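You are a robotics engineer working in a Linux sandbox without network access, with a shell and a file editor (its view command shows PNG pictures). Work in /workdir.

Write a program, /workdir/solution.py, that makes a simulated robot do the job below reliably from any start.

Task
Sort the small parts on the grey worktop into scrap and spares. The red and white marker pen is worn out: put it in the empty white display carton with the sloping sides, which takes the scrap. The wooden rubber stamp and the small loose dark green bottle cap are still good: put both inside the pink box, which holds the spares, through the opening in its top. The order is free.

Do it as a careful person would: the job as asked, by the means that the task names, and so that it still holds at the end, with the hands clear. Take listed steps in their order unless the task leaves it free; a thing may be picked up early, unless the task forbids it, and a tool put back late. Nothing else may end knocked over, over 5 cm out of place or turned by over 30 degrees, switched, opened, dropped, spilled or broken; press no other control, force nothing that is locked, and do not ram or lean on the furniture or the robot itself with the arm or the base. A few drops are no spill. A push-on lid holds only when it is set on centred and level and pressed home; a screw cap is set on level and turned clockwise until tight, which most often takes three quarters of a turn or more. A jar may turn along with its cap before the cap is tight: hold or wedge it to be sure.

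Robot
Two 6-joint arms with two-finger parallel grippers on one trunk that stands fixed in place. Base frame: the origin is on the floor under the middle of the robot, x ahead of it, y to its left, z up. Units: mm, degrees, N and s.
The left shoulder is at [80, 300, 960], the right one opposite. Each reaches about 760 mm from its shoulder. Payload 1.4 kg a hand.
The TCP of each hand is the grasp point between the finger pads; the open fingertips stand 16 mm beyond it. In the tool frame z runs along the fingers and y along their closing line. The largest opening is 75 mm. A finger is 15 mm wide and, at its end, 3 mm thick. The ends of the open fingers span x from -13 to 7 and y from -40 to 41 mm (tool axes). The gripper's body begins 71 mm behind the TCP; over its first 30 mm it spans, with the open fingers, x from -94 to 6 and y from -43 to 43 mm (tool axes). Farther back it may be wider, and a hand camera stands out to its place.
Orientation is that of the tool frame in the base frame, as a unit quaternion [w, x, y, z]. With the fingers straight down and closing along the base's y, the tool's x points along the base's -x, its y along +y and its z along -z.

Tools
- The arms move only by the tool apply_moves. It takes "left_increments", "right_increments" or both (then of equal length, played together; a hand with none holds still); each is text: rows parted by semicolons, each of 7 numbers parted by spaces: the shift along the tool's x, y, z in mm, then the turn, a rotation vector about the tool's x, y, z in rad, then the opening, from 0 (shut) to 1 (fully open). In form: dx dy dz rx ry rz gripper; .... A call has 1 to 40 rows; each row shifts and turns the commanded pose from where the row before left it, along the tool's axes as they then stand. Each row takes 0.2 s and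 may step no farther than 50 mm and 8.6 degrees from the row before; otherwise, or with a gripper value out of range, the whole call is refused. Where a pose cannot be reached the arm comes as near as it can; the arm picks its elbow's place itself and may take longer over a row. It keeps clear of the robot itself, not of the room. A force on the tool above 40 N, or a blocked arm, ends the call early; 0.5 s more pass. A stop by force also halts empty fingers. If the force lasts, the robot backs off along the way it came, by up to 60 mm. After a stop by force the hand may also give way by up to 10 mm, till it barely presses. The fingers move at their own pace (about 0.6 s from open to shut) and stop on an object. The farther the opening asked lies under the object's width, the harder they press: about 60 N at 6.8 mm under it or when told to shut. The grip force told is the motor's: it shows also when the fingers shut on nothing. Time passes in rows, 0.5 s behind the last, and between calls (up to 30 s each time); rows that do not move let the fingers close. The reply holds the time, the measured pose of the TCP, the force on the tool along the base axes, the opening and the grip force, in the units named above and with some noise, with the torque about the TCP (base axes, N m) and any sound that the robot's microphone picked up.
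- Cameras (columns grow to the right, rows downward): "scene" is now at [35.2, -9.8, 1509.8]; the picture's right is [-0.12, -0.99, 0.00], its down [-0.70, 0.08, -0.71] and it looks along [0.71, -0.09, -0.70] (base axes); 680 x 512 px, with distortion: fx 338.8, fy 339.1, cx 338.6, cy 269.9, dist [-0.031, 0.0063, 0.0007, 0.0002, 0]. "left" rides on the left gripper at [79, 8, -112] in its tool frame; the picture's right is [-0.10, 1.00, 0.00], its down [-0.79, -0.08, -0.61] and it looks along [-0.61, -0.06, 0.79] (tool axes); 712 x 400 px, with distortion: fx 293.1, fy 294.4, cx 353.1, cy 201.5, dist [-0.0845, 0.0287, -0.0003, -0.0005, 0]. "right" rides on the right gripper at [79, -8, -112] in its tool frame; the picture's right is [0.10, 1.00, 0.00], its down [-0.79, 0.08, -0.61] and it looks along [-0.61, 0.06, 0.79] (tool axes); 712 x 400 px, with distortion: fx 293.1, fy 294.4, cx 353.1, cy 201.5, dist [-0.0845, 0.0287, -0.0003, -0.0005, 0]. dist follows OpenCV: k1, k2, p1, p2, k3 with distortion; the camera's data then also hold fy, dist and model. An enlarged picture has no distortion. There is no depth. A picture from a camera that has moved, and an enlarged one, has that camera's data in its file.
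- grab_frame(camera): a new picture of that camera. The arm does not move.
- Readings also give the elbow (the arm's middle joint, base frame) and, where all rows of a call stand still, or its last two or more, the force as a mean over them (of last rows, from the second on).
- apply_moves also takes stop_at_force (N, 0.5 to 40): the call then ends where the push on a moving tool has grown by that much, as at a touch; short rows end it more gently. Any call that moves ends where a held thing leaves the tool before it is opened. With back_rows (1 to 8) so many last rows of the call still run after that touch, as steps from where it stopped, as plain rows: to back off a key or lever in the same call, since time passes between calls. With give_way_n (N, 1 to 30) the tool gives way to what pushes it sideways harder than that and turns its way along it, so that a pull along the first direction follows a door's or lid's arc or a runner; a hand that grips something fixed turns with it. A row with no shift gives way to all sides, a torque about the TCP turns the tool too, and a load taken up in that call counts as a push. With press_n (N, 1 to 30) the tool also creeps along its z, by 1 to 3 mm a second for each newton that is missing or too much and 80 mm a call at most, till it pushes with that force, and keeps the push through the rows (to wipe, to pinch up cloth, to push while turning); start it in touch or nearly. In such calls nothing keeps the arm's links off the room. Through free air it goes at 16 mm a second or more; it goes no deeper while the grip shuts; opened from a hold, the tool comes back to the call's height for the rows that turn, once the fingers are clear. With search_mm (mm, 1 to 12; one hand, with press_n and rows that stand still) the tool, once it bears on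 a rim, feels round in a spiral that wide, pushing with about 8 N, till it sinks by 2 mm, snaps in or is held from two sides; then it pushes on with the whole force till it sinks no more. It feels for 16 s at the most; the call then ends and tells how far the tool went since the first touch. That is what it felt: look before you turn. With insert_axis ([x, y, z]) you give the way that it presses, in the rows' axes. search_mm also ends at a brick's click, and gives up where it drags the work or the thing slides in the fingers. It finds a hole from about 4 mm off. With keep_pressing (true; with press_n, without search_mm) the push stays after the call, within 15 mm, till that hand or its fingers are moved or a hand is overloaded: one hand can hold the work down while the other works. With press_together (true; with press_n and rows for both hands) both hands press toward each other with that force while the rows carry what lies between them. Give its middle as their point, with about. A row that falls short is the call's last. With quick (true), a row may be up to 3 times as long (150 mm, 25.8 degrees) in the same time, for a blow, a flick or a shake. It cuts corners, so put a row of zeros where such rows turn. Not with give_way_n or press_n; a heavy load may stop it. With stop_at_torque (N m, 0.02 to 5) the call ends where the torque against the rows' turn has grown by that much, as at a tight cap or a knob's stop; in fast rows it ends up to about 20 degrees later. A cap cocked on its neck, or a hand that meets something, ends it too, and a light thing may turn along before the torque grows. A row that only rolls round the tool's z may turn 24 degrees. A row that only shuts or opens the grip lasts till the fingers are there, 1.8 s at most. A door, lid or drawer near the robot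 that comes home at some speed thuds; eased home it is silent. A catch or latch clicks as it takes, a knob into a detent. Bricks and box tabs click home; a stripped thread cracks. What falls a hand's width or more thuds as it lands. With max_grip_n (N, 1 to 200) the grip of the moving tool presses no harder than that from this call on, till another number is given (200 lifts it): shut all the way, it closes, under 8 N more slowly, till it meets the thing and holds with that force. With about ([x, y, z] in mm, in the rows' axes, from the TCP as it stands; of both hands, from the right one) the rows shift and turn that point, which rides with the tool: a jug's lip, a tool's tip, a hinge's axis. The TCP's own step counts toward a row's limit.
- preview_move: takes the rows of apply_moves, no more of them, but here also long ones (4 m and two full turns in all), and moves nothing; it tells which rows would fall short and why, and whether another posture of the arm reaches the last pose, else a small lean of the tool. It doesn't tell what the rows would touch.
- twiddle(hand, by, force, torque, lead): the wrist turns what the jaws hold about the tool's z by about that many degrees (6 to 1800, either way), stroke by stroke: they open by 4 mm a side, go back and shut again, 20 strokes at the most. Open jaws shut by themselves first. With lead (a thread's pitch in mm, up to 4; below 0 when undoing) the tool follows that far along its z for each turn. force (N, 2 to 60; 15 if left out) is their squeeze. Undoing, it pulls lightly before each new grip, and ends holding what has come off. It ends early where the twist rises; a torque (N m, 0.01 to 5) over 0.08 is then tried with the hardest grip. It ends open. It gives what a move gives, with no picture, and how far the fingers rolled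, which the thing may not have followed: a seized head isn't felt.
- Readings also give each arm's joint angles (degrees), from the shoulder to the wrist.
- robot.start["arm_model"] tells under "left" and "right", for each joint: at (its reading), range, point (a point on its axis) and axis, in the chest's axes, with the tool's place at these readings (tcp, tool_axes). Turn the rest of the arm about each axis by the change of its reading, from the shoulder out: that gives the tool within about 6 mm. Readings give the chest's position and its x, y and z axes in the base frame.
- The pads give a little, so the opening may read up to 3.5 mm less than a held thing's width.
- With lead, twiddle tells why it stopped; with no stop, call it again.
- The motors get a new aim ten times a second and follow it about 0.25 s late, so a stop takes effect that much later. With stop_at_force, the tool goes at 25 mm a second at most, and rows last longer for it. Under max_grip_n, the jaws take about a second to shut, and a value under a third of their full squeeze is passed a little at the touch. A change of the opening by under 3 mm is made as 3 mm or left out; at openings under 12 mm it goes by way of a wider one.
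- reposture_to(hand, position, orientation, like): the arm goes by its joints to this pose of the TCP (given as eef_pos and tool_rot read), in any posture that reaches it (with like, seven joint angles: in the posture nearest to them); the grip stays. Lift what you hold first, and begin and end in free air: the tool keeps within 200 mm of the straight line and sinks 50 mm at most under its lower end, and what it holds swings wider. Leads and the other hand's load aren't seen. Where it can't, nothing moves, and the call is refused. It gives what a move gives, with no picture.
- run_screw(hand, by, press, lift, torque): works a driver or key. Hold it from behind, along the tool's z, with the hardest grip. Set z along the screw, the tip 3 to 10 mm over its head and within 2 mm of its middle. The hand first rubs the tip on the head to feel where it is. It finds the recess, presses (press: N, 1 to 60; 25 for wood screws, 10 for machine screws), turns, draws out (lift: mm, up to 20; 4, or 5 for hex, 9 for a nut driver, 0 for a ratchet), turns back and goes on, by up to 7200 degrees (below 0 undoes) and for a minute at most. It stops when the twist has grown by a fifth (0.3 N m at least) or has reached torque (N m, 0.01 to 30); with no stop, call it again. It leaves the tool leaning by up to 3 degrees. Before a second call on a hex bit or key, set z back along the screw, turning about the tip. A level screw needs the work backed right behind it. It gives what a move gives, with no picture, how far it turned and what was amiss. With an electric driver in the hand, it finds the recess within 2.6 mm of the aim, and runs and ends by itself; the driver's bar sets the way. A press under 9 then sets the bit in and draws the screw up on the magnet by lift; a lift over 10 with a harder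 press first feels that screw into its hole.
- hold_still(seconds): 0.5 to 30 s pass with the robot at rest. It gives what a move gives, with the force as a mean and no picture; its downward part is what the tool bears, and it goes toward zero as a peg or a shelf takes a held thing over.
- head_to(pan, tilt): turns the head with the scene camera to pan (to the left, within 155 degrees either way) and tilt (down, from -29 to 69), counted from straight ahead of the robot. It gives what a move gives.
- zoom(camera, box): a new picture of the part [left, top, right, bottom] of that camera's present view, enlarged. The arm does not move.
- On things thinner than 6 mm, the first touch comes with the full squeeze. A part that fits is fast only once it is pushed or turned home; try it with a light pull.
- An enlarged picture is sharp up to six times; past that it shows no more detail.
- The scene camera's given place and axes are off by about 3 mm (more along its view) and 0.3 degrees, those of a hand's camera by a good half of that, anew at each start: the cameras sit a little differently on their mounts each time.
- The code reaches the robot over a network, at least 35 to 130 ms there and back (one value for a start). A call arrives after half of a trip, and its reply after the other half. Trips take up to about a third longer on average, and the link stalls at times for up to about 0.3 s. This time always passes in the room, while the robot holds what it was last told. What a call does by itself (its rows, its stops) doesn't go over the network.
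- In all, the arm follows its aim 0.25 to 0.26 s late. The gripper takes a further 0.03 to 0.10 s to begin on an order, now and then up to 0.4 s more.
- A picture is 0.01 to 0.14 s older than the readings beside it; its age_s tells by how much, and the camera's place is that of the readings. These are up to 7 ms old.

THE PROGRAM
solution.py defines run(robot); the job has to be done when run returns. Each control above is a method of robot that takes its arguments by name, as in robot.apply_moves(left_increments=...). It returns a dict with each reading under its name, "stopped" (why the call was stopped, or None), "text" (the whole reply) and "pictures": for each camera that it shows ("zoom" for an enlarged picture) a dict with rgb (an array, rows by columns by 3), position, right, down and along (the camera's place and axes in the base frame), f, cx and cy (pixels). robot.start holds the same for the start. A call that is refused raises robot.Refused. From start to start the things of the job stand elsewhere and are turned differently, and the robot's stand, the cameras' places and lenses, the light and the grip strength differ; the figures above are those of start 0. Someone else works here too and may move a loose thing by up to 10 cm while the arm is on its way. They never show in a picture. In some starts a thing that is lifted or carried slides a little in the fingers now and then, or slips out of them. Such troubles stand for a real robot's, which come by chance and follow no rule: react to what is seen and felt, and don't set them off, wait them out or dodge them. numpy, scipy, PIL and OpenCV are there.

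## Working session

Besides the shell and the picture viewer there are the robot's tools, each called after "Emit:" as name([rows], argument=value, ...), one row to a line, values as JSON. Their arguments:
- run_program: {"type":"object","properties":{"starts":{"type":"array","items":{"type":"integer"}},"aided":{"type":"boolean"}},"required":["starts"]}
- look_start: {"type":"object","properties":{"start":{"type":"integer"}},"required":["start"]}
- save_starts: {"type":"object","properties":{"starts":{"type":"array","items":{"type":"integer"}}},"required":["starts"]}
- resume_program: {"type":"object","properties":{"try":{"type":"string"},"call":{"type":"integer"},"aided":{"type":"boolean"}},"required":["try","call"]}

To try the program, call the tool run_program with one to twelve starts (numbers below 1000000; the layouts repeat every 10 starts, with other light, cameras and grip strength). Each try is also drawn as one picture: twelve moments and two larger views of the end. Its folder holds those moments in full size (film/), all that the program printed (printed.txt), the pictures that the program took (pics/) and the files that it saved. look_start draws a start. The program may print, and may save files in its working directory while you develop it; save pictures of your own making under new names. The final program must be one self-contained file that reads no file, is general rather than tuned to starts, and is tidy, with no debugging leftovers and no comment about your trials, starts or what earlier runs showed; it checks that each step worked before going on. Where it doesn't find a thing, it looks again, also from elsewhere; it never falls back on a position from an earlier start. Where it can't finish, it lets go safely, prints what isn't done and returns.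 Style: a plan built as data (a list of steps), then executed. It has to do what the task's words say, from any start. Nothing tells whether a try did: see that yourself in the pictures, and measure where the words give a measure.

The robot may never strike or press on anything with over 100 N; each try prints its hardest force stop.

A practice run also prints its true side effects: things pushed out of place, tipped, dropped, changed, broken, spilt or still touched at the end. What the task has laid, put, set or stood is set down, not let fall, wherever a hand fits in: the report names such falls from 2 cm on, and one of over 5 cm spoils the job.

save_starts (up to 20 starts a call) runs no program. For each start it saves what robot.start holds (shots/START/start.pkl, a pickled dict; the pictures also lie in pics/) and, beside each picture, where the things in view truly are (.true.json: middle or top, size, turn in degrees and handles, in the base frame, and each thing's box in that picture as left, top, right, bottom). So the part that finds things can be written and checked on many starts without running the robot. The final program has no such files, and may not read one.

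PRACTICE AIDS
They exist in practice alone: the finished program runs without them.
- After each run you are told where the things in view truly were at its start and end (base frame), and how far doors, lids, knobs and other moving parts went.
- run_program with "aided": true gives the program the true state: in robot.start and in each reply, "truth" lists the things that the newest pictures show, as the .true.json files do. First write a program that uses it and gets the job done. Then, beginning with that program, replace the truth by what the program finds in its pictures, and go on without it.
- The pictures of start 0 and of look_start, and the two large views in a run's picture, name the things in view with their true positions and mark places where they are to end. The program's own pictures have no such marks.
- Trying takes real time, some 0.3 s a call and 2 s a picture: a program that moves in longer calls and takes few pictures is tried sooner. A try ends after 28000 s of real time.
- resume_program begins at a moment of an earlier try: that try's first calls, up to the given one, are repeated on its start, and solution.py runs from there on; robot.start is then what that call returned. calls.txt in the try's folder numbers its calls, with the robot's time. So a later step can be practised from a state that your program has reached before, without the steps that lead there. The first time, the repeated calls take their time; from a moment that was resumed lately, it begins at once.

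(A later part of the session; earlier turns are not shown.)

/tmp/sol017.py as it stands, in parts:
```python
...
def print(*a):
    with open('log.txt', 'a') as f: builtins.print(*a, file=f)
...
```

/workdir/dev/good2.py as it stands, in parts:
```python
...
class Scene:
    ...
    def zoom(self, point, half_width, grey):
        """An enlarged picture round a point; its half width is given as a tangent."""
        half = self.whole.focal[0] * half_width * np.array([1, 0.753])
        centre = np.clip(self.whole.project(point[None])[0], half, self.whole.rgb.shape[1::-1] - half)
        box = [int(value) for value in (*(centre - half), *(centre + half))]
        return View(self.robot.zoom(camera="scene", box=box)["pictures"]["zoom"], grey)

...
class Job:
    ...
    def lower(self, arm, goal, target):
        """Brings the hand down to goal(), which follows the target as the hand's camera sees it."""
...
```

View /workdir/pics/v.png

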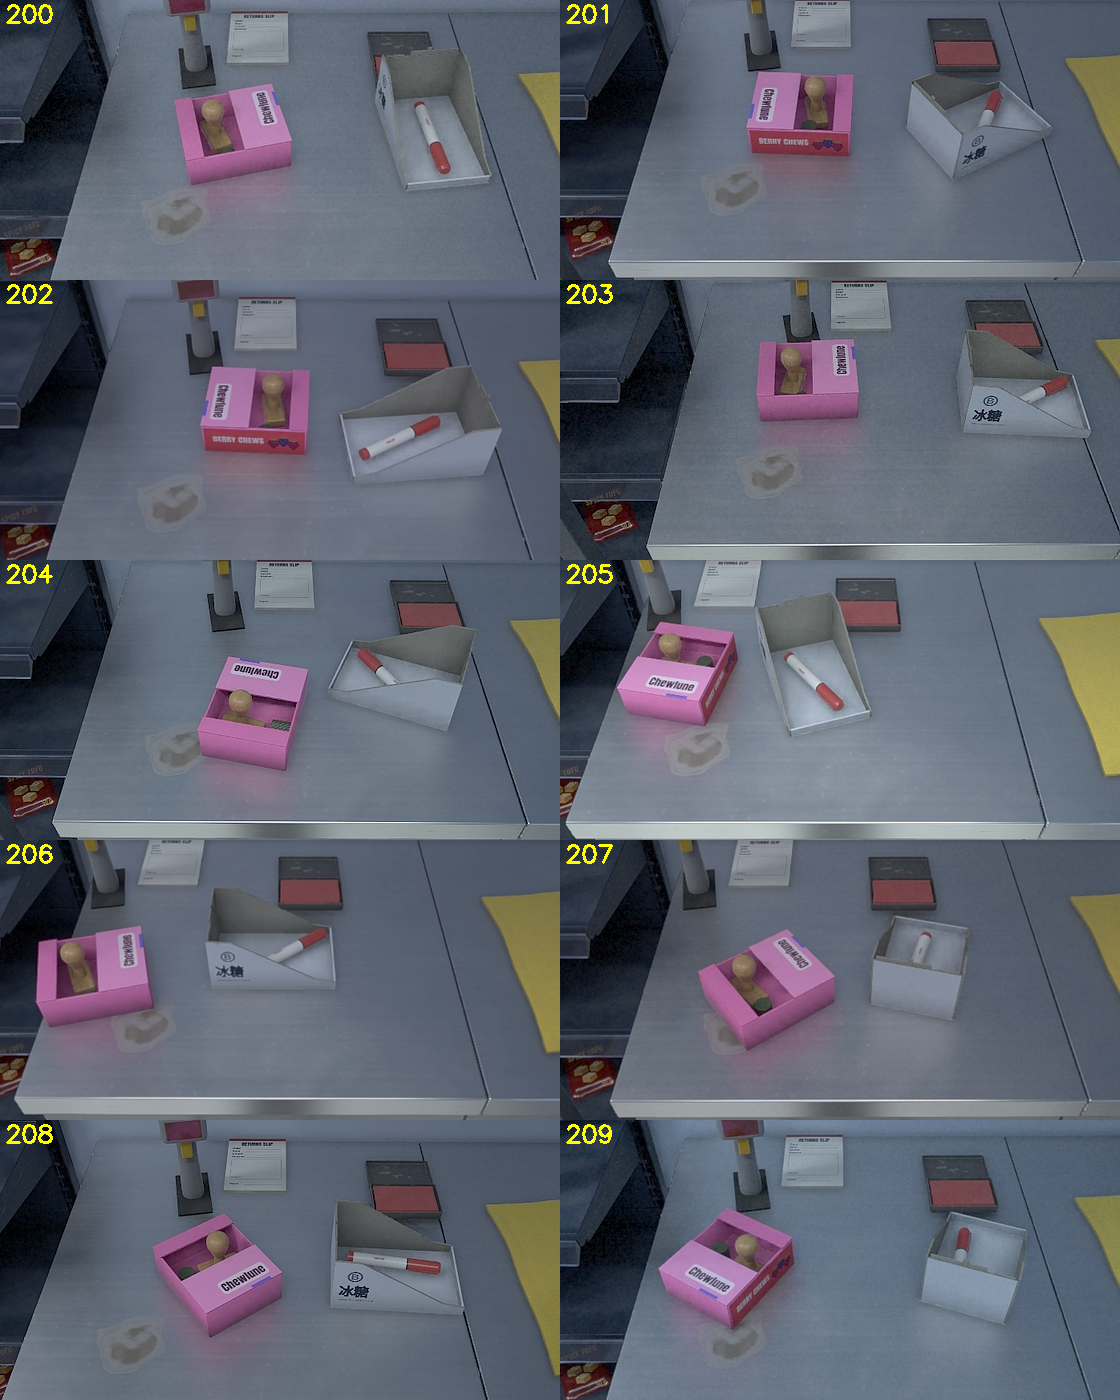

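Emit:
run_program(starts=[1310,2741,3982,4123,5554,6875,7016,8437,9268,10599])

```text
start 1310: the program ran to its end; ended at 462 s after 184 calls; force stops 0; side effects: none; picture: runs/020_start1310/film.png
truly, at the start (base frame, mm): rubber stamp middle [438.0, 158.0, 909.0], turned -127.0 degrees; pink sweets box middle [608.0, 73.0, 897.0], turned 104.0 degrees; marker pen middle [433.0, -86.0, 879.0], turned -148.0 degrees; display carton middle [616.0, -218.0, 917.0], turned -83.0 degrees; lid middle [450.0, -226.0, 884.0], turned -90.0 degrees; spray bottle middle [530.0, 510.0, 1075.0], turned 10.0 degrees; sponge middle [445.0, 605.0, 956.0]; microfibre cloth middle [611.0, -562.0, 873.0], its own corners [[434.0, -404.0, 873.0], [455.0, -727.0, 874.0], [777.0, -713.0, 873.0], [757.0, -391.0, 875.0]], 100% lying open; cleaning cupboard drawer middle [587.0, -561.0, 740.0], slid to 0.0 (shut 0.0, open 445.0); top side unit drawer middle [587.0, -10.0, 744.0], slid to 0.0 (shut 0.0, open 445.0)
truly, at the end (base frame, mm): rubber stamp middle [621.0, 98.0, 913.0], turned -156.0 degrees; pink sweets box middle [608.0, 73.0, 897.0], turned 104.0 degrees; marker pen middle [613.0, -218.0, 882.0], turned -174.0 degrees; display carton middle [616.0, -218.0, 917.0], turned -83.0 degrees; lid middle [578.0, 85.0, 888.0], turned -106.0 degrees; sponge middle [445.0, 605.0, 956.0]; spray bottle trigger middle [494.0, 504.0, 1165.0], turned to -0.0 degrees (shut 0.0, open 20.0); spray bottle middle [530.0, 510.0, 1075.0], turned 10.0 degrees
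truly, parts that move: cleaning cupboard drawer slides from 0 (shut) to 445 (open) mm: 0 at the start, 0 to 0 on the way, 0 at the end; top side unit drawer slides from 0 (shut) to 445 (open) mm: 0 at the start, 0 to 0 on the way, 0 at the end; spray bottle trigger turns from 0 (shut) to 20 (open) degrees: -0 at the start, -0 to -0 on the way, -0 at the end; barcode scanner trigger turns from 0 (shut) to 12 (open) degrees: -0 at the start, -0 to -0 on the way, -0 at the end; second side unit drawer slides from 0 (shut) to 445 (open) mm: 0 at the start, 0 to 0 on the way, 0 at the end

start 2741: the program ran to its end; ended at 547 s after 189 calls; force stops 0; side effects: none; picture: runs/020_start2741/film.png
truly, at the start (base frame, mm): rubber stamp middle [549.0, 198.0, 909.0], turned 76.0 degrees; pink sweets box middle [653.0, 51.0, 897.0], turned -93.0 degrees; marker pen middle [466.0, -153.0, 879.0], turned 23.0 degrees; display carton middle [642.0, -214.0, 917.0], turned 29.0 degrees; lid middle [500.0, -239.0, 884.0], turned -90.0 degrees; spray bottle middle [580.0, 510.0, 1075.0], turned 10.0 degrees; microfibre cloth middle [661.0, -562.0, 873.0], its own corners [[484.0, -404.0, 873.0], [505.0, -727.0, 874.0], [827.0, -713.0, 873.0], [807.0, -391.0, 875.0]], 100% lying open; spray bottle trigger middle [544.0, 504.0, 1165.0], turned to -0.0 degrees (shut 0.0, open 20.0); cleaning cupboard drawer middle [637.0, -561.0, 740.0], slid to 0.0 (shut 0.0, open 445.0); top side unit drawer middle [637.0, -10.0, 744.0], slid to 0.0 (shut 0.0, open 445.0); shampoo bottle middle [730.0, 493.0, 1030.0], turned 58.0 degrees; ink pad middle [850.0, -219.0, 878.0], turned -90.0 degrees; barcode scanner trigger middle [797.0, 125.0, 995.0], turned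 to -0.0 degrees (shut 0.0, open 12.0)
truly, at the end (base frame, mm): rubber stamp middle [661.0, 32.0, 913.0], turned 7.0 degrees; pink sweets box middle [653.0, 50.0, 897.0], turned -93.0 degrees; marker pen middle [671.0, -222.0, 883.0], turned -35.0 degrees; display carton middle [642.0, -214.0, 917.0], turned 29.0 degrees; lid middle [611.0, 36.0, 888.0], turned -92.0 degrees; sponge middle [495.0, 605.0, 956.0]; spray bottle trigger middle [544.0, 504.0, 1165.0], turned to -0.0 degrees (shut 0.0, open 20.0); spray bottle middle [580.0, 510.0, 1075.0], turned 10.0 degrees
truly, parts that move: spray bottle trigger turns from 0 (shut) to 20 (open) degrees: -0 at the start, -0 to -0 on the way, -0 at the end; cleaning cupboard drawer slides from 0 (shut) to 445 (open) mm: 0 at the start, 0 to 0 on the way, 0 at the end; top side unit drawer slides from 0 (shut) to 445 (open) mm: 0 at the start, 0 to 0 on the way, 0 at the end; barcode scanner trigger turns from 0 (shut) to 12 (open) degrees: -0 at the start, -0 to -0 on the way, -0 at the end; second side unit drawer slides from 0 (shut) to 445 (open) mm: 0 at the start, 0 to 0 on the way, 0 at the end; third side unit drawer slides from 0 (shut) to 445 (open) mm: 0 at the start, 0 to 0 on the way, 0 at the end
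Planning anew: the marker pen is not where it was

start 3982: the program ran to its end; ended at 434 s after 191 calls; force stops 0; side effects: none; picture: runs/020_start3982/film.png
truly, at the start (base frame, mm): rubber stamp middle [516.0, 201.0, 909.0], turned -93.0 degrees; pink sweets box middle [627.0, 32.0, 897.0], turned -93.0 degrees; marker pen middle [461.0, -3.0, 879.0], turned 1.0 degrees; display carton middle [580.0, -184.0, 917.0], turned -175.0 degrees; lid middle [450.0, -242.0, 884.0], turned -90.0 degrees; sponge middle [445.0, 605.0, 956.0]; spray bottle middle [530.0, 510.0, 1075.0], turned 10.0 degrees; spray bottle trigger middle [494.0, 504.0, 1165.0], turned to -0.0 degrees (shut 0.0, open 20.0); microfibre cloth middle [611.0, -562.0, 873.0], its own corners [[434.0, -404.0, 873.0], [455.0, -727.0, 874.0], [777.0, -713.0, 873.0], [757.0, -391.0, 875.0]], 100% lying open; cleaning cupboard drawer middle [587.0, -561.0, 740.0], slid to 0.0 (shut 0.0, open 445.0); top side unit drawer middle [587.0, -10.0, 744.0], slid to 0.0 (shut 0.0, open 445.0); shampoo bottle middle [672.0, 532.0, 1030.0], turned 87.0 degrees
truly, at the end (base frame, mm): rubber stamp middle [640.0, 14.0, 913.0], turned -173.0 degrees; pink sweets box middle [627.0, 32.0, 897.0], turned -93.0 degrees; marker pen middle [587.0, -174.0, 882.0], turned -61.0 degrees; display carton middle [580.0, -184.0, 917.0], turned -175.0 degrees; lid middle [592.0, 24.0, 886.0], turned -103.0 degrees; sponge middle [445.0, 605.0, 956.0]; spray bottle trigger middle [494.0, 504.0, 1165.0], turned to -0.0 degrees (shut 0.0, open 20.0); spray bottle middle [530.0, 510.0, 1075.0], turned 10.0 degrees; microfibre cloth middle [611.0, -562.0, 873.0], its own corners [[434.0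, -404.0, 873.0], [455.0, -727.0, 874.0], [777.0, -713.0, 873.0], [757.0, -391.0, 875.0]], 100% lying open
truly, parts that move: spray bottle trigger turns from 0 (shut) to 20 (open) degrees: -0 at the start, -0 to -0 on the way, -0 at the end; cleaning cupboard drawer slides from 0 (shut) to 445 (open) mm: 0 at the start, 0 to 0 on the way, 0 at the end; top side unit drawer slides from 0 (shut) to 445 (open) mm: 0 at the start, 0 to 0 on the way, 0 at the end; barcode scanner trigger turns from 0 (shut) to 12 (open) degrees: -0 at the start, -0 to -0 on the way, -0 at the end; second side unit drawer slides from 0 (shut) to 445 (open) mm: 0 at the start, 0 to 0 on the way, 0 at the end; third side unit drawer slides from 0 (shut) to 445 (open) mm: 0 at the start, 0 to 0 on the way, 0 at the end

start 4123: the program ran to its end; ended at 579 s after 225 calls; force stops 0; side effects: none; picture: runs/020_start4123/film.png
truly, at the start (base frame, mm): rubber stamp middle [548.0, 110.0, 909.0], turned -16.0 degrees; pink sweets box middle [690.0, 43.0, 897.0], turned 93.0 degrees; marker pen middle [516.0, -170.0, 879.0], turned 43.0 degrees; display carton middle [656.0, -279.0, 917.0], turned -4.0 degrees; lid middle [500.0, -310.0, 884.0], turned -90.0 degrees; spray bottle middle [580.0, 460.0, 1075.0], turned 10.0 degrees; top side unit drawer middle [637.0, -60.0, 744.0], slid to 0.0 (shut 0.0, open 445.0); microfibre cloth middle [661.0, -612.0, 873.0], its own corners [[484.0, -454.0, 873.0], [505.0, -777.0, 874.0], [827.0, -763.0, 873.0], [807.0, -441.0, 875.0]], 100% lying open; cleaning cupboard drawer middle [637.0, -611.0, 740.0], slid to 0.0 (shut 0.0, open 445.0); shampoo bottle middle [759.0, 480.0, 1030.0], turned -161.0 degrees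; ink pad middle [850.0, -290.0, 878.0], turned -90.0 degrees; second side unit drawer middle [637.0, -60.0, 609.0], slid to 0.0 (shut 0.0, open 445.0)
truly, at the end (base frame, mm): rubber stamp middle [698.0, 68.0, 913.0], turned -8.0 degrees; pink sweets box middle [689.0, 44.0, 897.0], turned 92.0 degrees; marker pen middle [666.0, -306.0, 882.0], turned -63.0 degrees; display carton middle [656.0, -279.0, 917.0], turned -4.0 degrees; lid middle [648.0, 74.0, 886.0], turned -94.0 degrees; sponge middle [495.0, 555.0, 956.0]; spray bottle trigger middle [544.0, 454.0, 1165.0], turned to -0.0 degrees (shut 0.0, open 20.0); spray bottle middle [580.0, 460.0, 1075.0], turned 10.0 degrees
truly, parts that move: top side unit drawer slides from 0 (shut) to 445 (open) mm: 0 at the start, 0 to 0 on the way, 0 at the end; cleaning cupboard drawer slides from 0 (shut) to 445 (open) mm: 0 at the start, 0 to 0 on the way, 0 at the end; second side unit drawer slides from 0 (shut) to 445 (open) mm: 0 at the start, 0 to 0 on the way, 0 at the end; spray bottle trigger turns from 0 (shut) to 20 (open) degrees: -0 at the start, -0 to -0 on the way, -0 at the end; barcode scanner trigger turns from 0 (shut) to 12 (open) degrees: -0 at the start, -0 to -0 on the way, -0 at the end; third side unit drawer slides from 0 (shut) to 445 (open) mm: 0 at the start, 0 to 0 on the way, 0 at the end

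start 5554: the program ran to its end; ended at 460 s after 192 calls; force stops 0; side effects: none; picture: runs/020_start5554/film.png
truly, at the start (base frame, mm): rubber stamp middle [444.0, -61.0, 909.0], turned 166.0 degrees; pink sweets box middle [577.0, 36.0, 897.0], turned 167.0 degrees; marker pen middle [473.0, -193.0, 879.0], turned -12.0 degrees; display carton middle [655.0, -176.0, 917.0], turned 158.0 degrees; lid middle [500.0, -273.0, 884.0], turned -90.0 degrees; spray bottle middle [580.0, 510.0, 1075.0], turned 10.0 degrees; microfibre cloth middle [661.0, -562.0, 873.0], its own corners [[484.0, -404.0, 873.0], [505.0, -727.0, 874.0], [827.0, -713.0, 873.0], [807.0, -391.0, 875.0]], 100% lying open; cleaning cupboard drawer middle [637.0, -561.0, 740.0], slid to 0.0 (shut 0.0, open 445.0); shampoo bottle middle [692.0, 533.0, 1030.0], turned -14.0 degrees; top side unit drawer middle [637.0, -10.0, 744.0], slid to 0.0 (shut 0.0, open 445.0); ink pad middle [850.0, -253.0, 878.0], turned -90.0 degrees
truly, at the end (base frame, mm): rubber stamp middle [559.0, 57.0, 913.0], turned -113.0 degrees; pink sweets box middle [577.0, 36.0, 897.0], turned 167.0 degrees; marker pen middle [662.0, -167.0, 882.0], turned 32.0 degrees; display carton middle [655.0, -176.0, 917.0], turned 158.0 degrees; lid middle [556.0, 6.0, 886.0], turned 178.0 degrees; sponge middle [495.0, 605.0, 956.0]; spray bottle trigger middle [544.0, 504.0, 1165.0], turned to -0.0 degrees (shut 0.0, open 20.0); spray bottle middle [580.0, 510.0, 1075.0], turned 10.0 degrees
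truly, parts that move: cleaning cupboard drawer slides from 0 (shut) to 445 (open) mm: 0 at the start, 0 to 0 on the way, 0 at the end; top side unit drawer slides from 0 (shut) to 445 (open) mm: 0 at the start, 0 to 0 on the way, 0 at the end; spray bottle trigger turns from 0 (shut) to 20 (open) degrees: -0 at the start, -0 to -0 on the way, -0 at the end; barcode scanner trigger turns from 0 (shut) to 12 (open) degrees: -0 at the start, -0 to -0 on the way, -0 at the end; second side unit drawer slides from 0 (shut) to 445 (open) mm: 0 at the start, 0 to 0 on the way, 0 at the end; third side unit drawer slides from 0 (shut) to 445 (open) mm: 0 at the start, 0 to 0 on the way, 0 at the end

start 6875: the program ran to its end; ended at 468 s after 188 calls; force stops 0; side effects: none; picture: runs/020_start6875/film.png
truly, at the start (base frame, mm): rubber stamp middle [527.0, 287.0, 909.0], turned -82.0 degrees; pink sweets box middle [655.0, 232.0, 897.0], turned -12.0 degrees; marker pen middle [451.0, 39.0, 879.0], turned 119.0 degrees; display carton middle [653.0, 38.0, 917.0], turned -72.0 degrees; lid middle [500.0, -70.0, 884.0], turned -90.0 degrees; sponge middle [495.0, 655.0, 956.0]; microfibre cloth middle [661.0, -512.0, 873.0], its own corners [[484.0, -354.0, 873.0], [505.0, -677.0, 874.0], [827.0, -663.0, 873.0], [807.0, -341.0, 875.0]], 100% lying open; cleaning cupboard drawer middle [637.0, -511.0, 740.0], slid to 0.0 (shut 0.0, open 445.0); spray bottle middle [580.0, 560.0, 1075.0], turned 10.0 degrees; spray bottle trigger middle [544.0, 554.0, 1165.0], turned to -0.0 degrees (shut 0.0, open 20.0); top side unit drawer middle [637.0, 40.0, 744.0], slid to 0.0 (shut 0.0, open 445.0)
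truly, at the end (base frame, mm): rubber stamp middle [657.0, 209.0, 913.0], turned -85.0 degrees; pink sweets box middle [648.0, 232.0, 897.0], turned -11.0 degrees; marker pen middle [644.0, 39.0, 882.0], turned -137.0 degrees; display carton middle [655.0, 37.0, 917.0], turned -72.0 degrees; lid middle [675.0, 254.0, 886.0], turned -25.0 degrees; sponge middle [495.0, 655.0, 956.0]; spray bottle trigger middle [544.0, 554.0, 1165.0], turned to -0.0 degrees (shut 0.0, open 20.0); spray bottle middle [580.0, 560.0, 1075.0], turned 10.0 degrees
truly, parts that move: cleaning cupboard drawer slides from 0 (shut) to 445 (open) mm: 0 at the start, 0 to 0 on the way, 0 at the end; spray bottle trigger turns from 0 (shut) to 20 (open) degrees: -0 at the start, -0 to -0 on the way, -0 at the end; top side unit drawer slides from 0 (shut) to 445 (open) mm: 0 at the start, 0 to 0 on the way, 0 at the end; barcode scanner trigger turns from 0 (shut) to 12 (open) degrees: -0 at the start, -0 to -0 on the way, -0 at the end; second side unit drawer slides from 0 (shut) to 445 (open) mm: 0 at the start, 0 to 0 on the way, 0 at the end; third side unit drawer slides from 0 (shut) to 445 (open) mm: 0 at the start, 0 to 0 on the way, 0 at the end
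Planning anew: the left arm was stopped: stopped in row 8 (left hand): the held thing left the tool; the commanded pose is now the measured one

start 7016: the program ran to its end; ended at 479 s after 179 calls; force stops 0; side effects: none; picture: runs/020_start7016/film.png
truly, at the start (base frame, mm): rubber stamp middle [453.0, 268.0, 909.0], turned -70.0 degrees; pink sweets box middle [605.0, 269.0, 897.0], turned 105.0 degrees; marker pen middle [541.0, 59.0, 879.0], turned -75.0 degrees; display carton middle [660.0, 13.0, 917.0], turned 0.0 degrees; lid middle [500.0, -67.0, 884.0], turned -90.0 degrees; microfibre cloth middle [661.0, -512.0, 873.0], its own corners [[484.0, -354.0, 873.0], [505.0, -677.0, 874.0], [827.0, -663.0, 873.0], [807.0, -341.0, 875.0]], 100% lying open; cleaning cupboard drawer middle [637.0, -511.0, 740.0], slid to 0.0 (shut 0.0, open 445.0); spray bottle middle [580.0, 560.0, 1075.0], turned 10.0 degrees; sponge middle [495.0, 655.0, 956.0]; top side unit drawer middle [637.0, 40.0, 744.0], slid to 0.0 (shut 0.0, open 445.0); spray bottle trigger middle [544.0, 554.0, 1165.0], turned to -0.0 degrees (shut 0.0, open 20.0)
truly, at the end (base frame, mm): rubber stamp middle [613.0, 295.0, 913.0], turned -155.0 degrees; pink sweets box middle [604.0, 269.0, 897.0], turned 105.0 degrees; marker pen middle [667.0, -13.0, 881.0], turned -60.0 degrees; display carton middle [660.0, 13.0, 917.0], turned 0.0 degrees; lid middle [564.0, 291.0, 886.0], turned -86.0 degrees; sponge middle [495.0, 655.0, 956.0]; spray bottle trigger middle [544.0, 554.0, 1165.0], turned to -0.0 degrees (shut 0.0, open 20.0); spray bottle middle [580.0, 560.0, 1075.0], turned 10.0 degrees
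truly, parts that move: cleaning cupboard drawer slides from 0 (shut) to 445 (open) mm: 0 at the start, 0 to 0 on the way, 0 at the end; top side unit drawer slides from 0 (shut) to 445 (open) mm: 0 at the start, 0 to 0 on the way, 0 at the end; spray bottle trigger turns from 0 (shut) to 20 (open) degrees: -0 at the start, -0 to -0 on the way, -0 at the end; barcode scanner trigger turns from 0 (shut) to 12 (open) degrees: -0 at the start, -0 to -0 on the way, -0 at the end; second side unit drawer slides from 0 (shut) to 445 (open) mm: 0 at the start, 0 to 0 on the way, 0 at the end; third side unit drawer slides from 0 (shut) to 445 (open) mm: 0 at the start, 0 to 0 on the way, 0 at the end

start 8437: the program ran to its end; ended at 543 s after 240 calls; force stops 0; side effects: none; picture: runs/020_start8437/film.png
truly, at the start (base frame, mm): rubber stamp middle [511.0, 265.0, 909.0], turned -63.0 degrees; pink sweets box middle [581.0, 102.0, 897.0], turned 126.0 degrees; marker pen middle [451.0, 171.0, 879.0], turned 98.0 degrees; display carton middle [645.0, -123.0, 917.0], turned 75.0 degrees; lid middle [500.0, -126.0, 884.0], turned -90.0 degrees; sponge middle [495.0, 605.0, 956.0]; spray bottle middle [580.0, 510.0, 1075.0], turned 10.0 degrees; spray bottle trigger middle [544.0, 504.0, 1165.0], turned to -0.0 degrees (shut 0.0, open 20.0); microfibre cloth middle [661.0, -562.0, 873.0], its own corners [[484.0, -404.0, 873.0], [505.0, -727.0, 874.0], [827.0, -713.0, 873.0], [807.0, -391.0, 875.0]], 100% lying open; cleaning cupboard drawer middle [637.0, -561.0, 740.0], slid to 0.0 (shut 0.0, open 445.0); top side unit drawer middle [637.0, -10.0, 744.0], slid to 0.0 (shut 0.0, open 445.0)
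truly, at the end (base frame, mm): rubber stamp middle [581.0, 131.0, 913.0], turned -133.0 degrees; pink sweets box middle [581.0, 102.0, 897.0], turned 127.0 degrees; marker pen middle [644.0, -112.0, 882.0], turned 159.0 degrees; display carton middle [645.0, -123.0, 917.0], turned 75.0 degrees; lid middle [540.0, 102.0, 888.0], turned -103.0 degrees; sponge middle [495.0, 605.0, 956.0]; spray bottle trigger middle [544.0, 504.0, 1165.0], turned to -0.0 degrees (shut 0.0, open 20.0); spray bottle middle [580.0, 510.0, 1075.0], turned 10.0 degrees
truly, parts that move: spray bottle trigger turns from 0 (shut) to 20 (open) degrees: -0 at the start, -0 to -0 on the way, -0 at the end; cleaning cupboard drawer slides from 0 (shut) to 445 (open) mm: 0 at the start, 0 to 0 on the way, 0 at the end; top side unit drawer slides from 0 (shut) to 445 (open) mm: 0 at the start, 0 to 0 on the way, 0 at the end; barcode scanner trigger turns from 0 (shut) to 12 (open) degrees: -0 at the start, -0 to -0 on the way, -0 at the end; second side unit drawer slides from 0 (shut) to 445 (open) mm: 0 at the start, 0 to 0 on the way, 0 at the end; third side unit drawer slides from 0 (shut) to 445 (open) mm: 0 at the start, 0 to 0 on the way, 0 at the end

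start 9268: the program ran to its end; ended at 481 s after 200 calls; force stops 0; side effects: none; picture: runs/020_start9268/film.png
truly, at the start (base frame, mm): rubber stamp middle [449.0, 132.0, 909.0], turned -104.0 degrees; pink sweets box middle [585.0, 85.0, 897.0], turned 36.0 degrees; marker pen middle [457.0, -25.0, 879.0], turned -95.0 degrees; display carton middle [599.0, -169.0, 917.0], turned -4.0 degrees; lid middle [450.0, -228.0, 884.0], turned -90.0 degrees; spray bottle middle [530.0, 560.0, 1075.0], turned 10.0 degrees; top side unit drawer middle [587.0, 40.0, 744.0], slid to 0.0 (shut 0.0, open 445.0); microfibre cloth middle [611.0, -512.0, 873.0], its own corners [[434.0, -354.0, 873.0], [455.0, -677.0, 874.0], [777.0, -663.0, 873.0], [757.0, -341.0, 875.0]], 100% lying open; cleaning cupboard drawer middle [587.0, -511.0, 740.0], slid to 0.0 (shut 0.0, open 445.0); barcode scanner trigger middle [747.0, 136.0, 995.0], turned to -0.0 degrees (shut 0.0, open 12.0); shampoo bottle middle [696.0, 549.0, 1030.0], turned -91.0 degrees; barcode scanner middle [780.0, 142.0, 966.0], turned -80.0 degrees; second side unit drawer middle [587.0, 40.0, 609.0], slid to 0.0 (shut 0.0, open 445.0)
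truly, at the end (base frame, mm): rubber stamp middle [608.0, 84.0, 913.0], turned -64.0 degrees; pink sweets box middle [585.0, 85.0, 897.0], turned 36.0 degrees; marker pen middle [619.0, -171.0, 882.0], turned -106.0 degrees; display carton middle [599.0, -169.0, 917.0], turned -4.0 degrees; lid middle [584.0, 135.0, 886.0], turned 30.0 degrees; sponge middle [445.0, 655.0, 956.0]; spray bottle trigger middle [494.0, 554.0, 1165.0], turned to -0.0 degrees (shut 0.0, open 20.0); spray bottle middle [530.0, 560.0, 1075.0], turned 10.0 degrees; microfibre cloth middle [611.0, -512.0, 873.0], its own corners [[434.0, -354.0, 873.0], [455.0, -677.0, 874.0], [777.0, -663.0, 873.0], [757.0, -341.0, 875.0]], 100% lying open
truly, parts that move: top side unit drawer slides from 0 (shut) to 445 (open) mm: 0 at the start, 0 to 0 on the way, 0 at the end; cleaning cupboard drawer slides from 0 (shut) to 445 (open) mm: 0 at the start, 0 to 0 on the way, 0 at the end; barcode scanner trigger turns from 0 (shut) to 12 (open) degrees: -0 at the start, -0 to -0 on the way, -0 at the end; second side unit drawer slides from 0 (shut) to 445 (open) mm: 0 at the start, 0 to 0 on the way, 0 at the end; spray bottle trigger turns from 0 (shut) to 20 (open) degrees: -0 at the start, -0 to -0 on the way, -0 at the end
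Planning anew: the marker pen is not where it was

start 10599: the program ran to its end; ended at 447 s after 197 calls; force stops 0; side effects: none; picture: runs/020_start10599/film.png
truly, at the start (base frame, mm): rubber stamp middle [406.0, 147.0, 909.0], turned 153.0 degrees; pink sweets box middle [589.0, 156.0, 897.0], turned -32.0 degrees; marker pen middle [482.0, -30.0, 879.0], turned 87.0 degrees; display carton middle [608.0, -202.0, 917.0], turned 69.0 degrees; lid middle [450.0, -223.0, 884.0], turned -90.0 degrees; spray bottle middle [530.0, 510.0, 1075.0], turned 10.0 degrees; microfibre cloth middle [611.0, -562.0, 873.0], its own corners [[434.0, -404.0, 873.0], [455.0, -727.0, 874.0], [777.0, -713.0, 873.0], [757.0, -391.0, 875.0]], 100% lying open; cleaning cupboard drawer middle [587.0, -561.0, 740.0], slid to 0.0 (shut 0.0, open 445.0); top side unit drawer middle [587.0, -10.0, 744.0], slid to 0.0 (shut 0.0, open 445.0); shampoo bottle middle [697.0, 480.0, 1030.0], turned -100.0 degrees
truly, at the end (base frame, mm): rubber stamp middle [611.0, 159.0, 913.0], turned -132.0 degrees; pink sweets box middle [589.0, 156.0, 897.0], turned -32.0 degrees; marker pen middle [610.0, -177.0, 882.0], turned -8.0 degrees; display carton middle [609.0, -203.0, 917.0], turned 69.0 degrees; lid middle [578.0, 125.0, 888.0], turned -78.0 degrees; sponge middle [445.0, 605.0, 956.0]; spray bottle trigger middle [494.0, 504.0, 1165.0], turned to -0.0 degrees (shut 0.0, open 20.0); spray bottle middle [530.0, 510.0, 1075.0], turned 10.0 degrees; microfibre cloth middle [611.0, -562.0, 873.0], its own corners [[434.0, -404.0, 873.0], [455.0, -727.0, 874.0], [777.0, -713.0, 873.0], [757.0, -391.0, 875.0]], 100% lying open
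truly, parts that move: cleaning cupboard drawer slides from 0 (shut) to 445 (open) mm: 0 at the start, 0 to 0 on the way, 0 at the end; top side unit drawer slides from 0 (shut) to 445 (open) mm: 0 at the start, 0 to 0 on the way, 0 at the end; spray bottle trigger turns from 0 (shut) to 20 (open) degrees: -0 at the start, -0 to -0 on the way, -0 at the end; barcode scanner trigger turns from 0 (shut) to 12 (open) degrees: -0 at the start, -0 to -0 on the way, -0 at the end; second side unit drawer slides from 0 (shut) to 445 (open) mm: 0 at the start, 0 to 0 on the way, 0 at the end; third side unit drawer slides from 0 (shut) to 445 (open) mm: 0 at the start, 0 to 0 on the way, 0 at the end
```

```bash
cd /workdir && cat runs/020_start6875/printed.txt && grep -n -i "left the tool\|stopped" runs/020_start6875/calls.txt | cut -c1-200; head -3 runs/020_start6875/calls.txt | cut -c1-200; tail -32 runs/020_start6875/calls.txt | cut -c1-150; ls runs/020_start6875/pics/*.png | tail -22 | xargs -n1 basename | tr '\n' ' '
```

```text
Planning anew: the left arm was stopped: stopped in row 8 (left hand): the held thing left the tool; the commanded pose is now the measured one
1 1.4 s hold_still
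2 3.6 s apply_moves
3 6.6 s apply_moves
157 372.9 s apply_moves
158 375.0 s apply_moves
159 376.4 s hold_still
160 376.6 s grab_frame
161 382.6 s apply_moves
162 384.8 s apply_moves
163 387.0 s apply_moves
164 389.0 s apply_moves
165 391.1 s apply_moves
166 392.9 s apply_moves
167 394.4 s apply_moves
168 395.8 s hold_still
169 395.9 s grab_frame
170 403.1 s apply_moves
171 405.6 s apply_moves
172 407.7 s apply_moves
173 409.3 s apply_moves
174 410.9 s apply_moves
175 412.4 s apply_moves
176 413.8 s hold_still
177 413.9 s grab_frame
178 415.9 s apply_moves
179 418.4 s apply_moves
180 419.8 s hold_still
181 423.2 s apply_moves
182 430.2 s apply_moves
183 431.6 s hold_still
184 431.7 s zoom
185 432.1 s zoom
186 434.7 s zoom
187 463.0 s zoom
188 467.9 s zoom
132_left.png 140_left.png 147_left.png 155_zoom.png 156_zoom.png 157_zoom.png 159_zoom.png 161_zoom.png 162_zoom.png 168_left.png 174_left.png 179_left.png 183_left.png 189_left.png 195_left.png 205_left.png 213_left.png 221_zoom.png 222_zoom.png 223_zoom.png 224_zoom.png 226_zoom.png 
```

```bash
cd /workdir && python3 - <<'E'
import cv2,numpy as np,glob,json
d='runs/020_start6875/pics/'
print(' '.join(f.split('/')[-1][:-4] for f in sorted(glob.glob(d+'*.png'))))
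print(' '.join(l.split()[0]+':'+l.split()[1]+l.split()[3][0] for l in open('runs/020_start6875/calls.txt') if 'apply' not in l))
E
```

```text
000_left 000_right 000_scene 013_scene 014_zoom 015_zoom 016_zoom 018_zoom 019_zoom 020_zoom 029_left 036_left 041_left 048_left 056_left 062_left 076_left 081_left 090_zoom 091_zoom 092_zoom 093_zoom 095_zoom 096_zoom 102_left 108_left 114_left 120_left 128_left 132_left 140_left 147_left 155_zoom 156_zoom 157_zoom 159_zoom 161_zoom 162_zoom 168_left 174_left 179_left 183_left 189_left 195_left 205_left 213_left 221_zoom 222_zoom 223_zoom 224_zoom 226_zoom
1:1.4h 5:9.8h 9:20.5h 10:20.6g 11:20.7z 12:22.1z 13:27.9z 14:30.4z 15:30.7z 16:35.3z 21:55.0h 22:55.0g 26:64.5h 27:64.6g 30:70.1h 31:70.2g 36:79.1h 37:79.2g 42:90.4h 43:90.6g 47:101.6h 48:101.7g 58:120.8h 59:120.9g 62:127.2h 63:127.3g 66:133.1h 69:142.9h 70:143.0z 71:143.2z 72:144.8z 73:163.2z 74:169.1z 75:169.3z 79:181.7h 80:181.8g 84:190.0h 85:190.1g 89:197.8h 90:197.9g 95:206.5h 96:206.6g 101:222.6h 102:222.7g 105:231.6h 106:231.7g 112:245.1h 113:245.2g 118:255.4h 119:255.4g 122:262.2h 125:274.2h 126:274.3z 127:274.5z 128:276.2z 129:298.5z 130:308.3z 131:308.7z 135:327.6h 136:327.7g 140:336.8h 141:336.9g 145:344.9h 146:344.9g 149:350.5h 150:350.6g 154:364.0h 155:364.1g 159:376.4h 160:376.6g 168:395.8h 169:395.9g 176:413.8h 177:413.9g 180:419.8h 183:431.6h 184:431.7z 185:432.1z 186:434.7z 187:463.0z 188:467.9z
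```

View /workdir/runs/020_start6875/film.png

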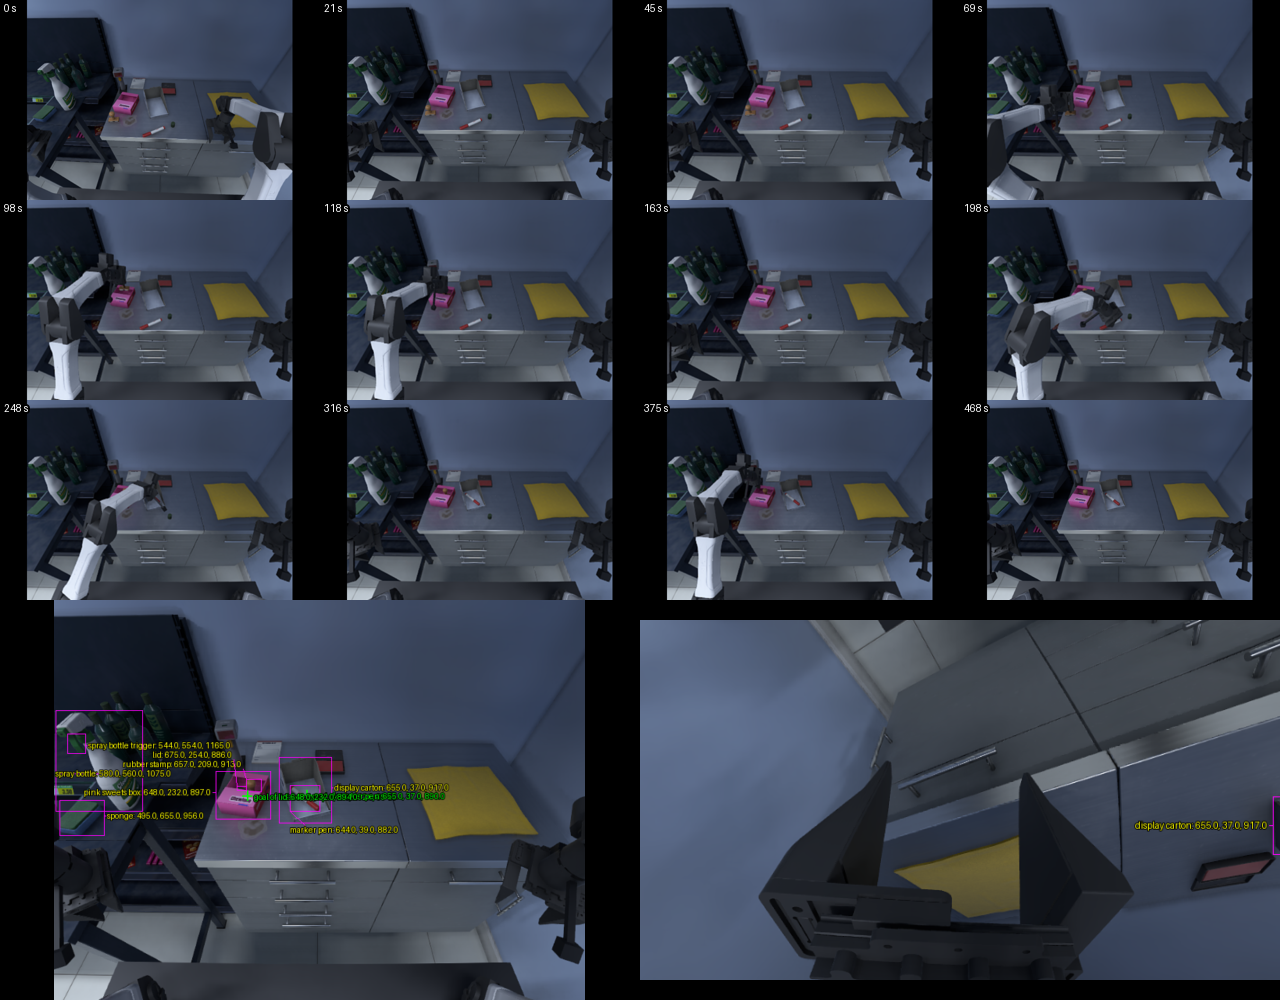

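```bash
cd /workdir && sed -n '63,66p;119,122p;177,180p' runs/020_start6875/calls.txt | tr '\n' '|'; cmp solution.py dev/good2.py && cat > solution.py <<'E'
def run(robot):
    s = robot.start
    print("stopped:", s.get("stopped"), "width", s["left_width"], "grip", s["left_grasp_force"], "pos", s["left_eef_pos"], "F", s["left_contact_force"])
    print([l for l in s["text"].split("\n") if "sound" in l.lower() or "thud" in l.lower()])
    robot.grab_frame(camera="left")
    robot.zoom(camera="scene", box=[170, 170, 310, 275])
E
```

```text
63 127.3 s grab_frame|64 129.1 s apply_moves|65 131.7 s apply_moves|66 133.1 s hold_still|119 255.4 s grab_frame|120 257.2 s apply_moves|121 260.8 s apply_moves|122 262.2 s hold_still|177 413.9 s grab_frame|178 415.9 s apply_moves|179 418.4 s apply_moves|180 419.8 s hold_still|
```

Emit:
resume_program(try="020_start6875", call=178)

```text
start 6875: the program ran to its end; ended at 416 s after 2 calls; force stops 0; side effects: shampoo/cap is still touched; picture: runs/021_start6875/film.png
truly, at the start (base frame, mm): rubber stamp middle [527.0, 287.0, 909.0], turned -82.0 degrees; pink sweets box middle [655.0, 232.0, 897.0], turned -12.0 degrees; marker pen middle [451.0, 39.0, 879.0], turned 119.0 degrees; display carton middle [653.0, 38.0, 917.0], turned -72.0 degrees; lid middle [500.0, -70.0, 884.0], turned -90.0 degrees; sponge middle [495.0, 655.0, 956.0]; microfibre cloth middle [661.0, -512.0, 873.0], its own corners [[484.0, -354.0, 873.0], [505.0, -677.0, 874.0], [827.0, -663.0, 873.0], [807.0, -341.0, 875.0]], 100% lying open; cleaning cupboard drawer middle [637.0, -511.0, 740.0], slid to 0.0 (shut 0.0, open 445.0); spray bottle middle [580.0, 560.0, 1075.0], turned 10.0 degrees; spray bottle trigger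 middle [544.0, 554.0, 1165.0], turned to -0.0 degrees (shut 0.0, open 20.0); top side unit drawer middle [637.0, 40.0, 744.0], slid to 0.0 (shut 0.0, open 445.0)
truly, at the end (base frame, mm): rubber stamp middle [668.0, 209.0, 913.0], turned -90.0 degrees; pink sweets box middle [655.0, 232.0, 897.0], turned -12.0 degrees; marker pen middle [644.0, 39.0, 882.0], turned -137.0 degrees; display carton middle [655.0, 37.0, 917.0], turned -72.0 degrees; lid middle [684.0, 251.0, 900.0], turned -56.0 degrees; barcode scanner trigger middle [797.0, 294.0, 995.0], turned to -0.0 degrees (shut 0.0, open 12.0); barcode scanner middle [830.0, 300.0, 966.0], turned -80.0 degrees; returns pad middle [915.0, 198.0, 873.0], turned -90.0 degrees; top side unit drawer middle [637.0, 40.0, 744.0], slid to 0.0 (shut 0.0, open 445.0); shampoo bottle middle [744.0, 550.0, 1030.0], turned 152.0 degrees; ink pad middle [850.0, -50.0, 878.0], turned -90.0 degrees; spray bottle middle [580.0, 560.0, 1075.0], turned 10.0 degrees; second side unit drawer middle [637.0, 40.0, 609.0], slid to 0.0 (shut 0.0, open 445.0); shampoo bottle middle [890.0, 570.0, 1031.0], turned -98.0 degrees; spray bottle trigger middle [544.0, 554.0, 1165.0], turned to -0.0 degrees (shut 0.0, open 20.0); shampoo bottle middle [764.0, 673.0, 1031.0], turned -130.0 degrees
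truly, parts that move: cleaning cupboard drawer slides from 0 (shut) to 445 (open) mm: 0 at the start, 0 to 0 on the way, 0 at the end; spray bottle trigger turns from 0 (shut) to 20 (open) degrees: -0 at the start, -0 to -0 on the way, -0 at the end; top side unit drawer slides from 0 (shut) to 445 (open) mm: 0 at the start, 0 to 0 on the way, 0 at the end; barcode scanner trigger turns from 0 (shut) to 12 (open) degrees: -0 at the start, -0 to -0 on the way, -0 at the end; second side unit drawer slides from 0 (shut) to 445 (open) mm: 0 at the start, 0 to 0 on the way, 0 at the end; third side unit drawer slides from 0 (shut) to 445 (open) mm: 0 at the start, 0 to 0 on the way, 0 at the end
stopped: None width 30.5 grip 2.8 pos [681.0, 254.6, 902.0] F [-2.1, -0.4, 3.9]
[]
```

```bash
cd /workdir && ls runs/021_start6875/pics/ | tr '\n' ' '; python3 - <<'E'
import cv2,numpy as np,glob
g=lambda im:(255*(im/255.)**0.6).astype('uint8')
a=[cv2.imread('runs/020_start6875/pics/%s_left.png'%k) for k in ('195','213')]
z=cv2.imread(sorted(glob.glob('runs/021_start6875/pics/*_zoom.png'))[-1]); l=cv2.imread(sorted(glob.glob('runs/021_start6875/pics/*_left.png'))[-1])
z=cv2.resize(z,(532,400)); z=cv2.copyMakeBorder(z,0,0,0,180,0)
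cv2.imwrite('pics/v.png',g(np.vstack([np.hstack(a),np.hstack([l,z])])))
E
```

```text
216_left.json 216_left.png 217_zoom.json 217_zoom.png 
```

View /workdir/pics/v.png

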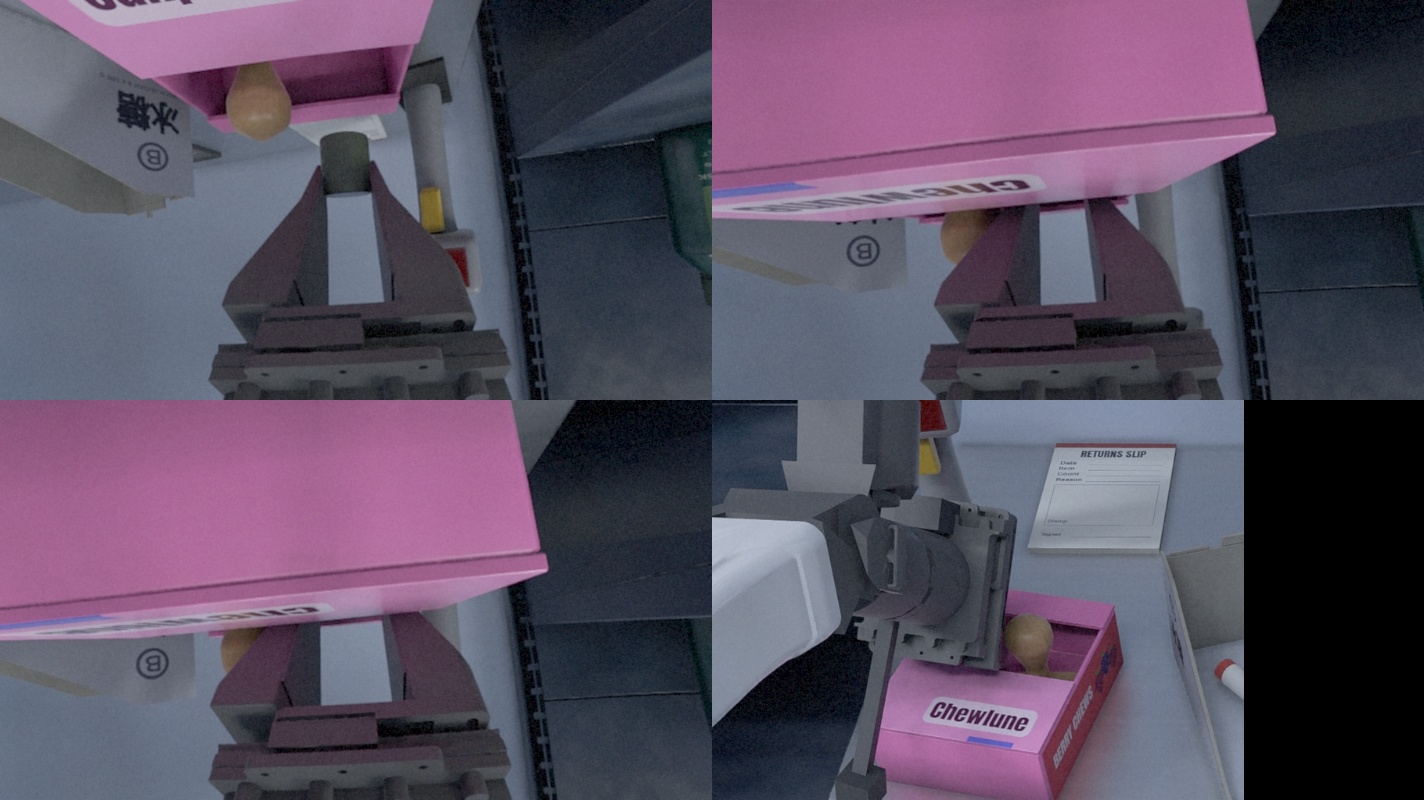

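Emit:
resume_program(try="020_start6875", call=179)

```text
start 6875: the program ran to its end; ended at 419 s after 2 calls; force stops 0; side effects: shampoo/cap is still touched; picture: runs/022_start6875/film.png
truly, at the start (base frame, mm): rubber stamp middle [527.0, 287.0, 909.0], turned -82.0 degrees; pink sweets box middle [655.0, 232.0, 897.0], turned -12.0 degrees; marker pen middle [451.0, 39.0, 879.0], turned 119.0 degrees; display carton middle [653.0, 38.0, 917.0], turned -72.0 degrees; lid middle [500.0, -70.0, 884.0], turned -90.0 degrees; sponge middle [495.0, 655.0, 956.0]; microfibre cloth middle [661.0, -512.0, 873.0], its own corners [[484.0, -354.0, 873.0], [505.0, -677.0, 874.0], [827.0, -663.0, 873.0], [807.0, -341.0, 875.0]], 100% lying open; cleaning cupboard drawer middle [637.0, -511.0, 740.0], slid to 0.0 (shut 0.0, open 445.0); spray bottle middle [580.0, 560.0, 1075.0], turned 10.0 degrees; spray bottle trigger middle [544.0, 554.0, 1165.0], turned to -0.0 degrees (shut 0.0, open 20.0); top side unit drawer middle [637.0, 40.0, 744.0], slid to 0.0 (shut 0.0, open 445.0)
truly, at the end (base frame, mm): rubber stamp middle [657.0, 209.0, 913.0], turned -85.0 degrees; pink sweets box middle [648.0, 232.0, 897.0], turned -11.0 degrees; marker pen middle [644.0, 39.0, 882.0], turned -137.0 degrees; display carton middle [655.0, 37.0, 917.0], turned -72.0 degrees; lid middle [672.0, 252.0, 901.0], turned -61.0 degrees; barcode scanner trigger middle [797.0, 294.0, 995.0], turned to -0.0 degrees (shut 0.0, open 12.0); barcode scanner middle [830.0, 300.0, 966.0], turned -80.0 degrees; returns pad middle [915.0, 198.0, 873.0], turned -90.0 degrees; top side unit drawer middle [637.0, 40.0, 744.0], slid to 0.0 (shut 0.0, open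 445.0); shampoo bottle middle [744.0, 550.0, 1030.0], turned 152.0 degrees; spray bottle middle [580.0, 560.0, 1075.0], turned 10.0 degrees; ink pad middle [850.0, -50.0, 878.0], turned -90.0 degrees; second side unit drawer middle [637.0, 40.0, 609.0], slid to 0.0 (shut 0.0, open 445.0); shampoo bottle middle [890.0, 570.0, 1031.0], turned -98.0 degrees; spray bottle trigger middle [544.0, 554.0, 1165.0], turned to -0.0 degrees (shut 0.0, open 20.0); sponge middle [495.0, 655.0, 956.0]
truly, parts that move: cleaning cupboard drawer slides from 0 (shut) to 445 (open) mm: 0 at the start, 0 to 0 on the way, 0 at the end; spray bottle trigger turns from 0 (shut) to 20 (open) degrees: -0 at the start, -0 to -0 on the way, -0 at the end; top side unit drawer slides from 0 (shut) to 445 (open) mm: 0 at the start, 0 to 0 on the way, 0 at the end; barcode scanner trigger turns from 0 (shut) to 12 (open) degrees: -0 at the start, -0 to -0 on the way, -0 at the end; second side unit drawer slides from 0 (shut) to 445 (open) mm: 0 at the start, 0 to 0 on the way, 0 at the end
stopped: stopped in row 8 (left hand): the held thing left the tool; the commanded pose is now the measured one width 30.0 grip 0.1 pos [670.8, 255.0, 906.8] F [-0.9, -0.5, 0.4]
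[]
```

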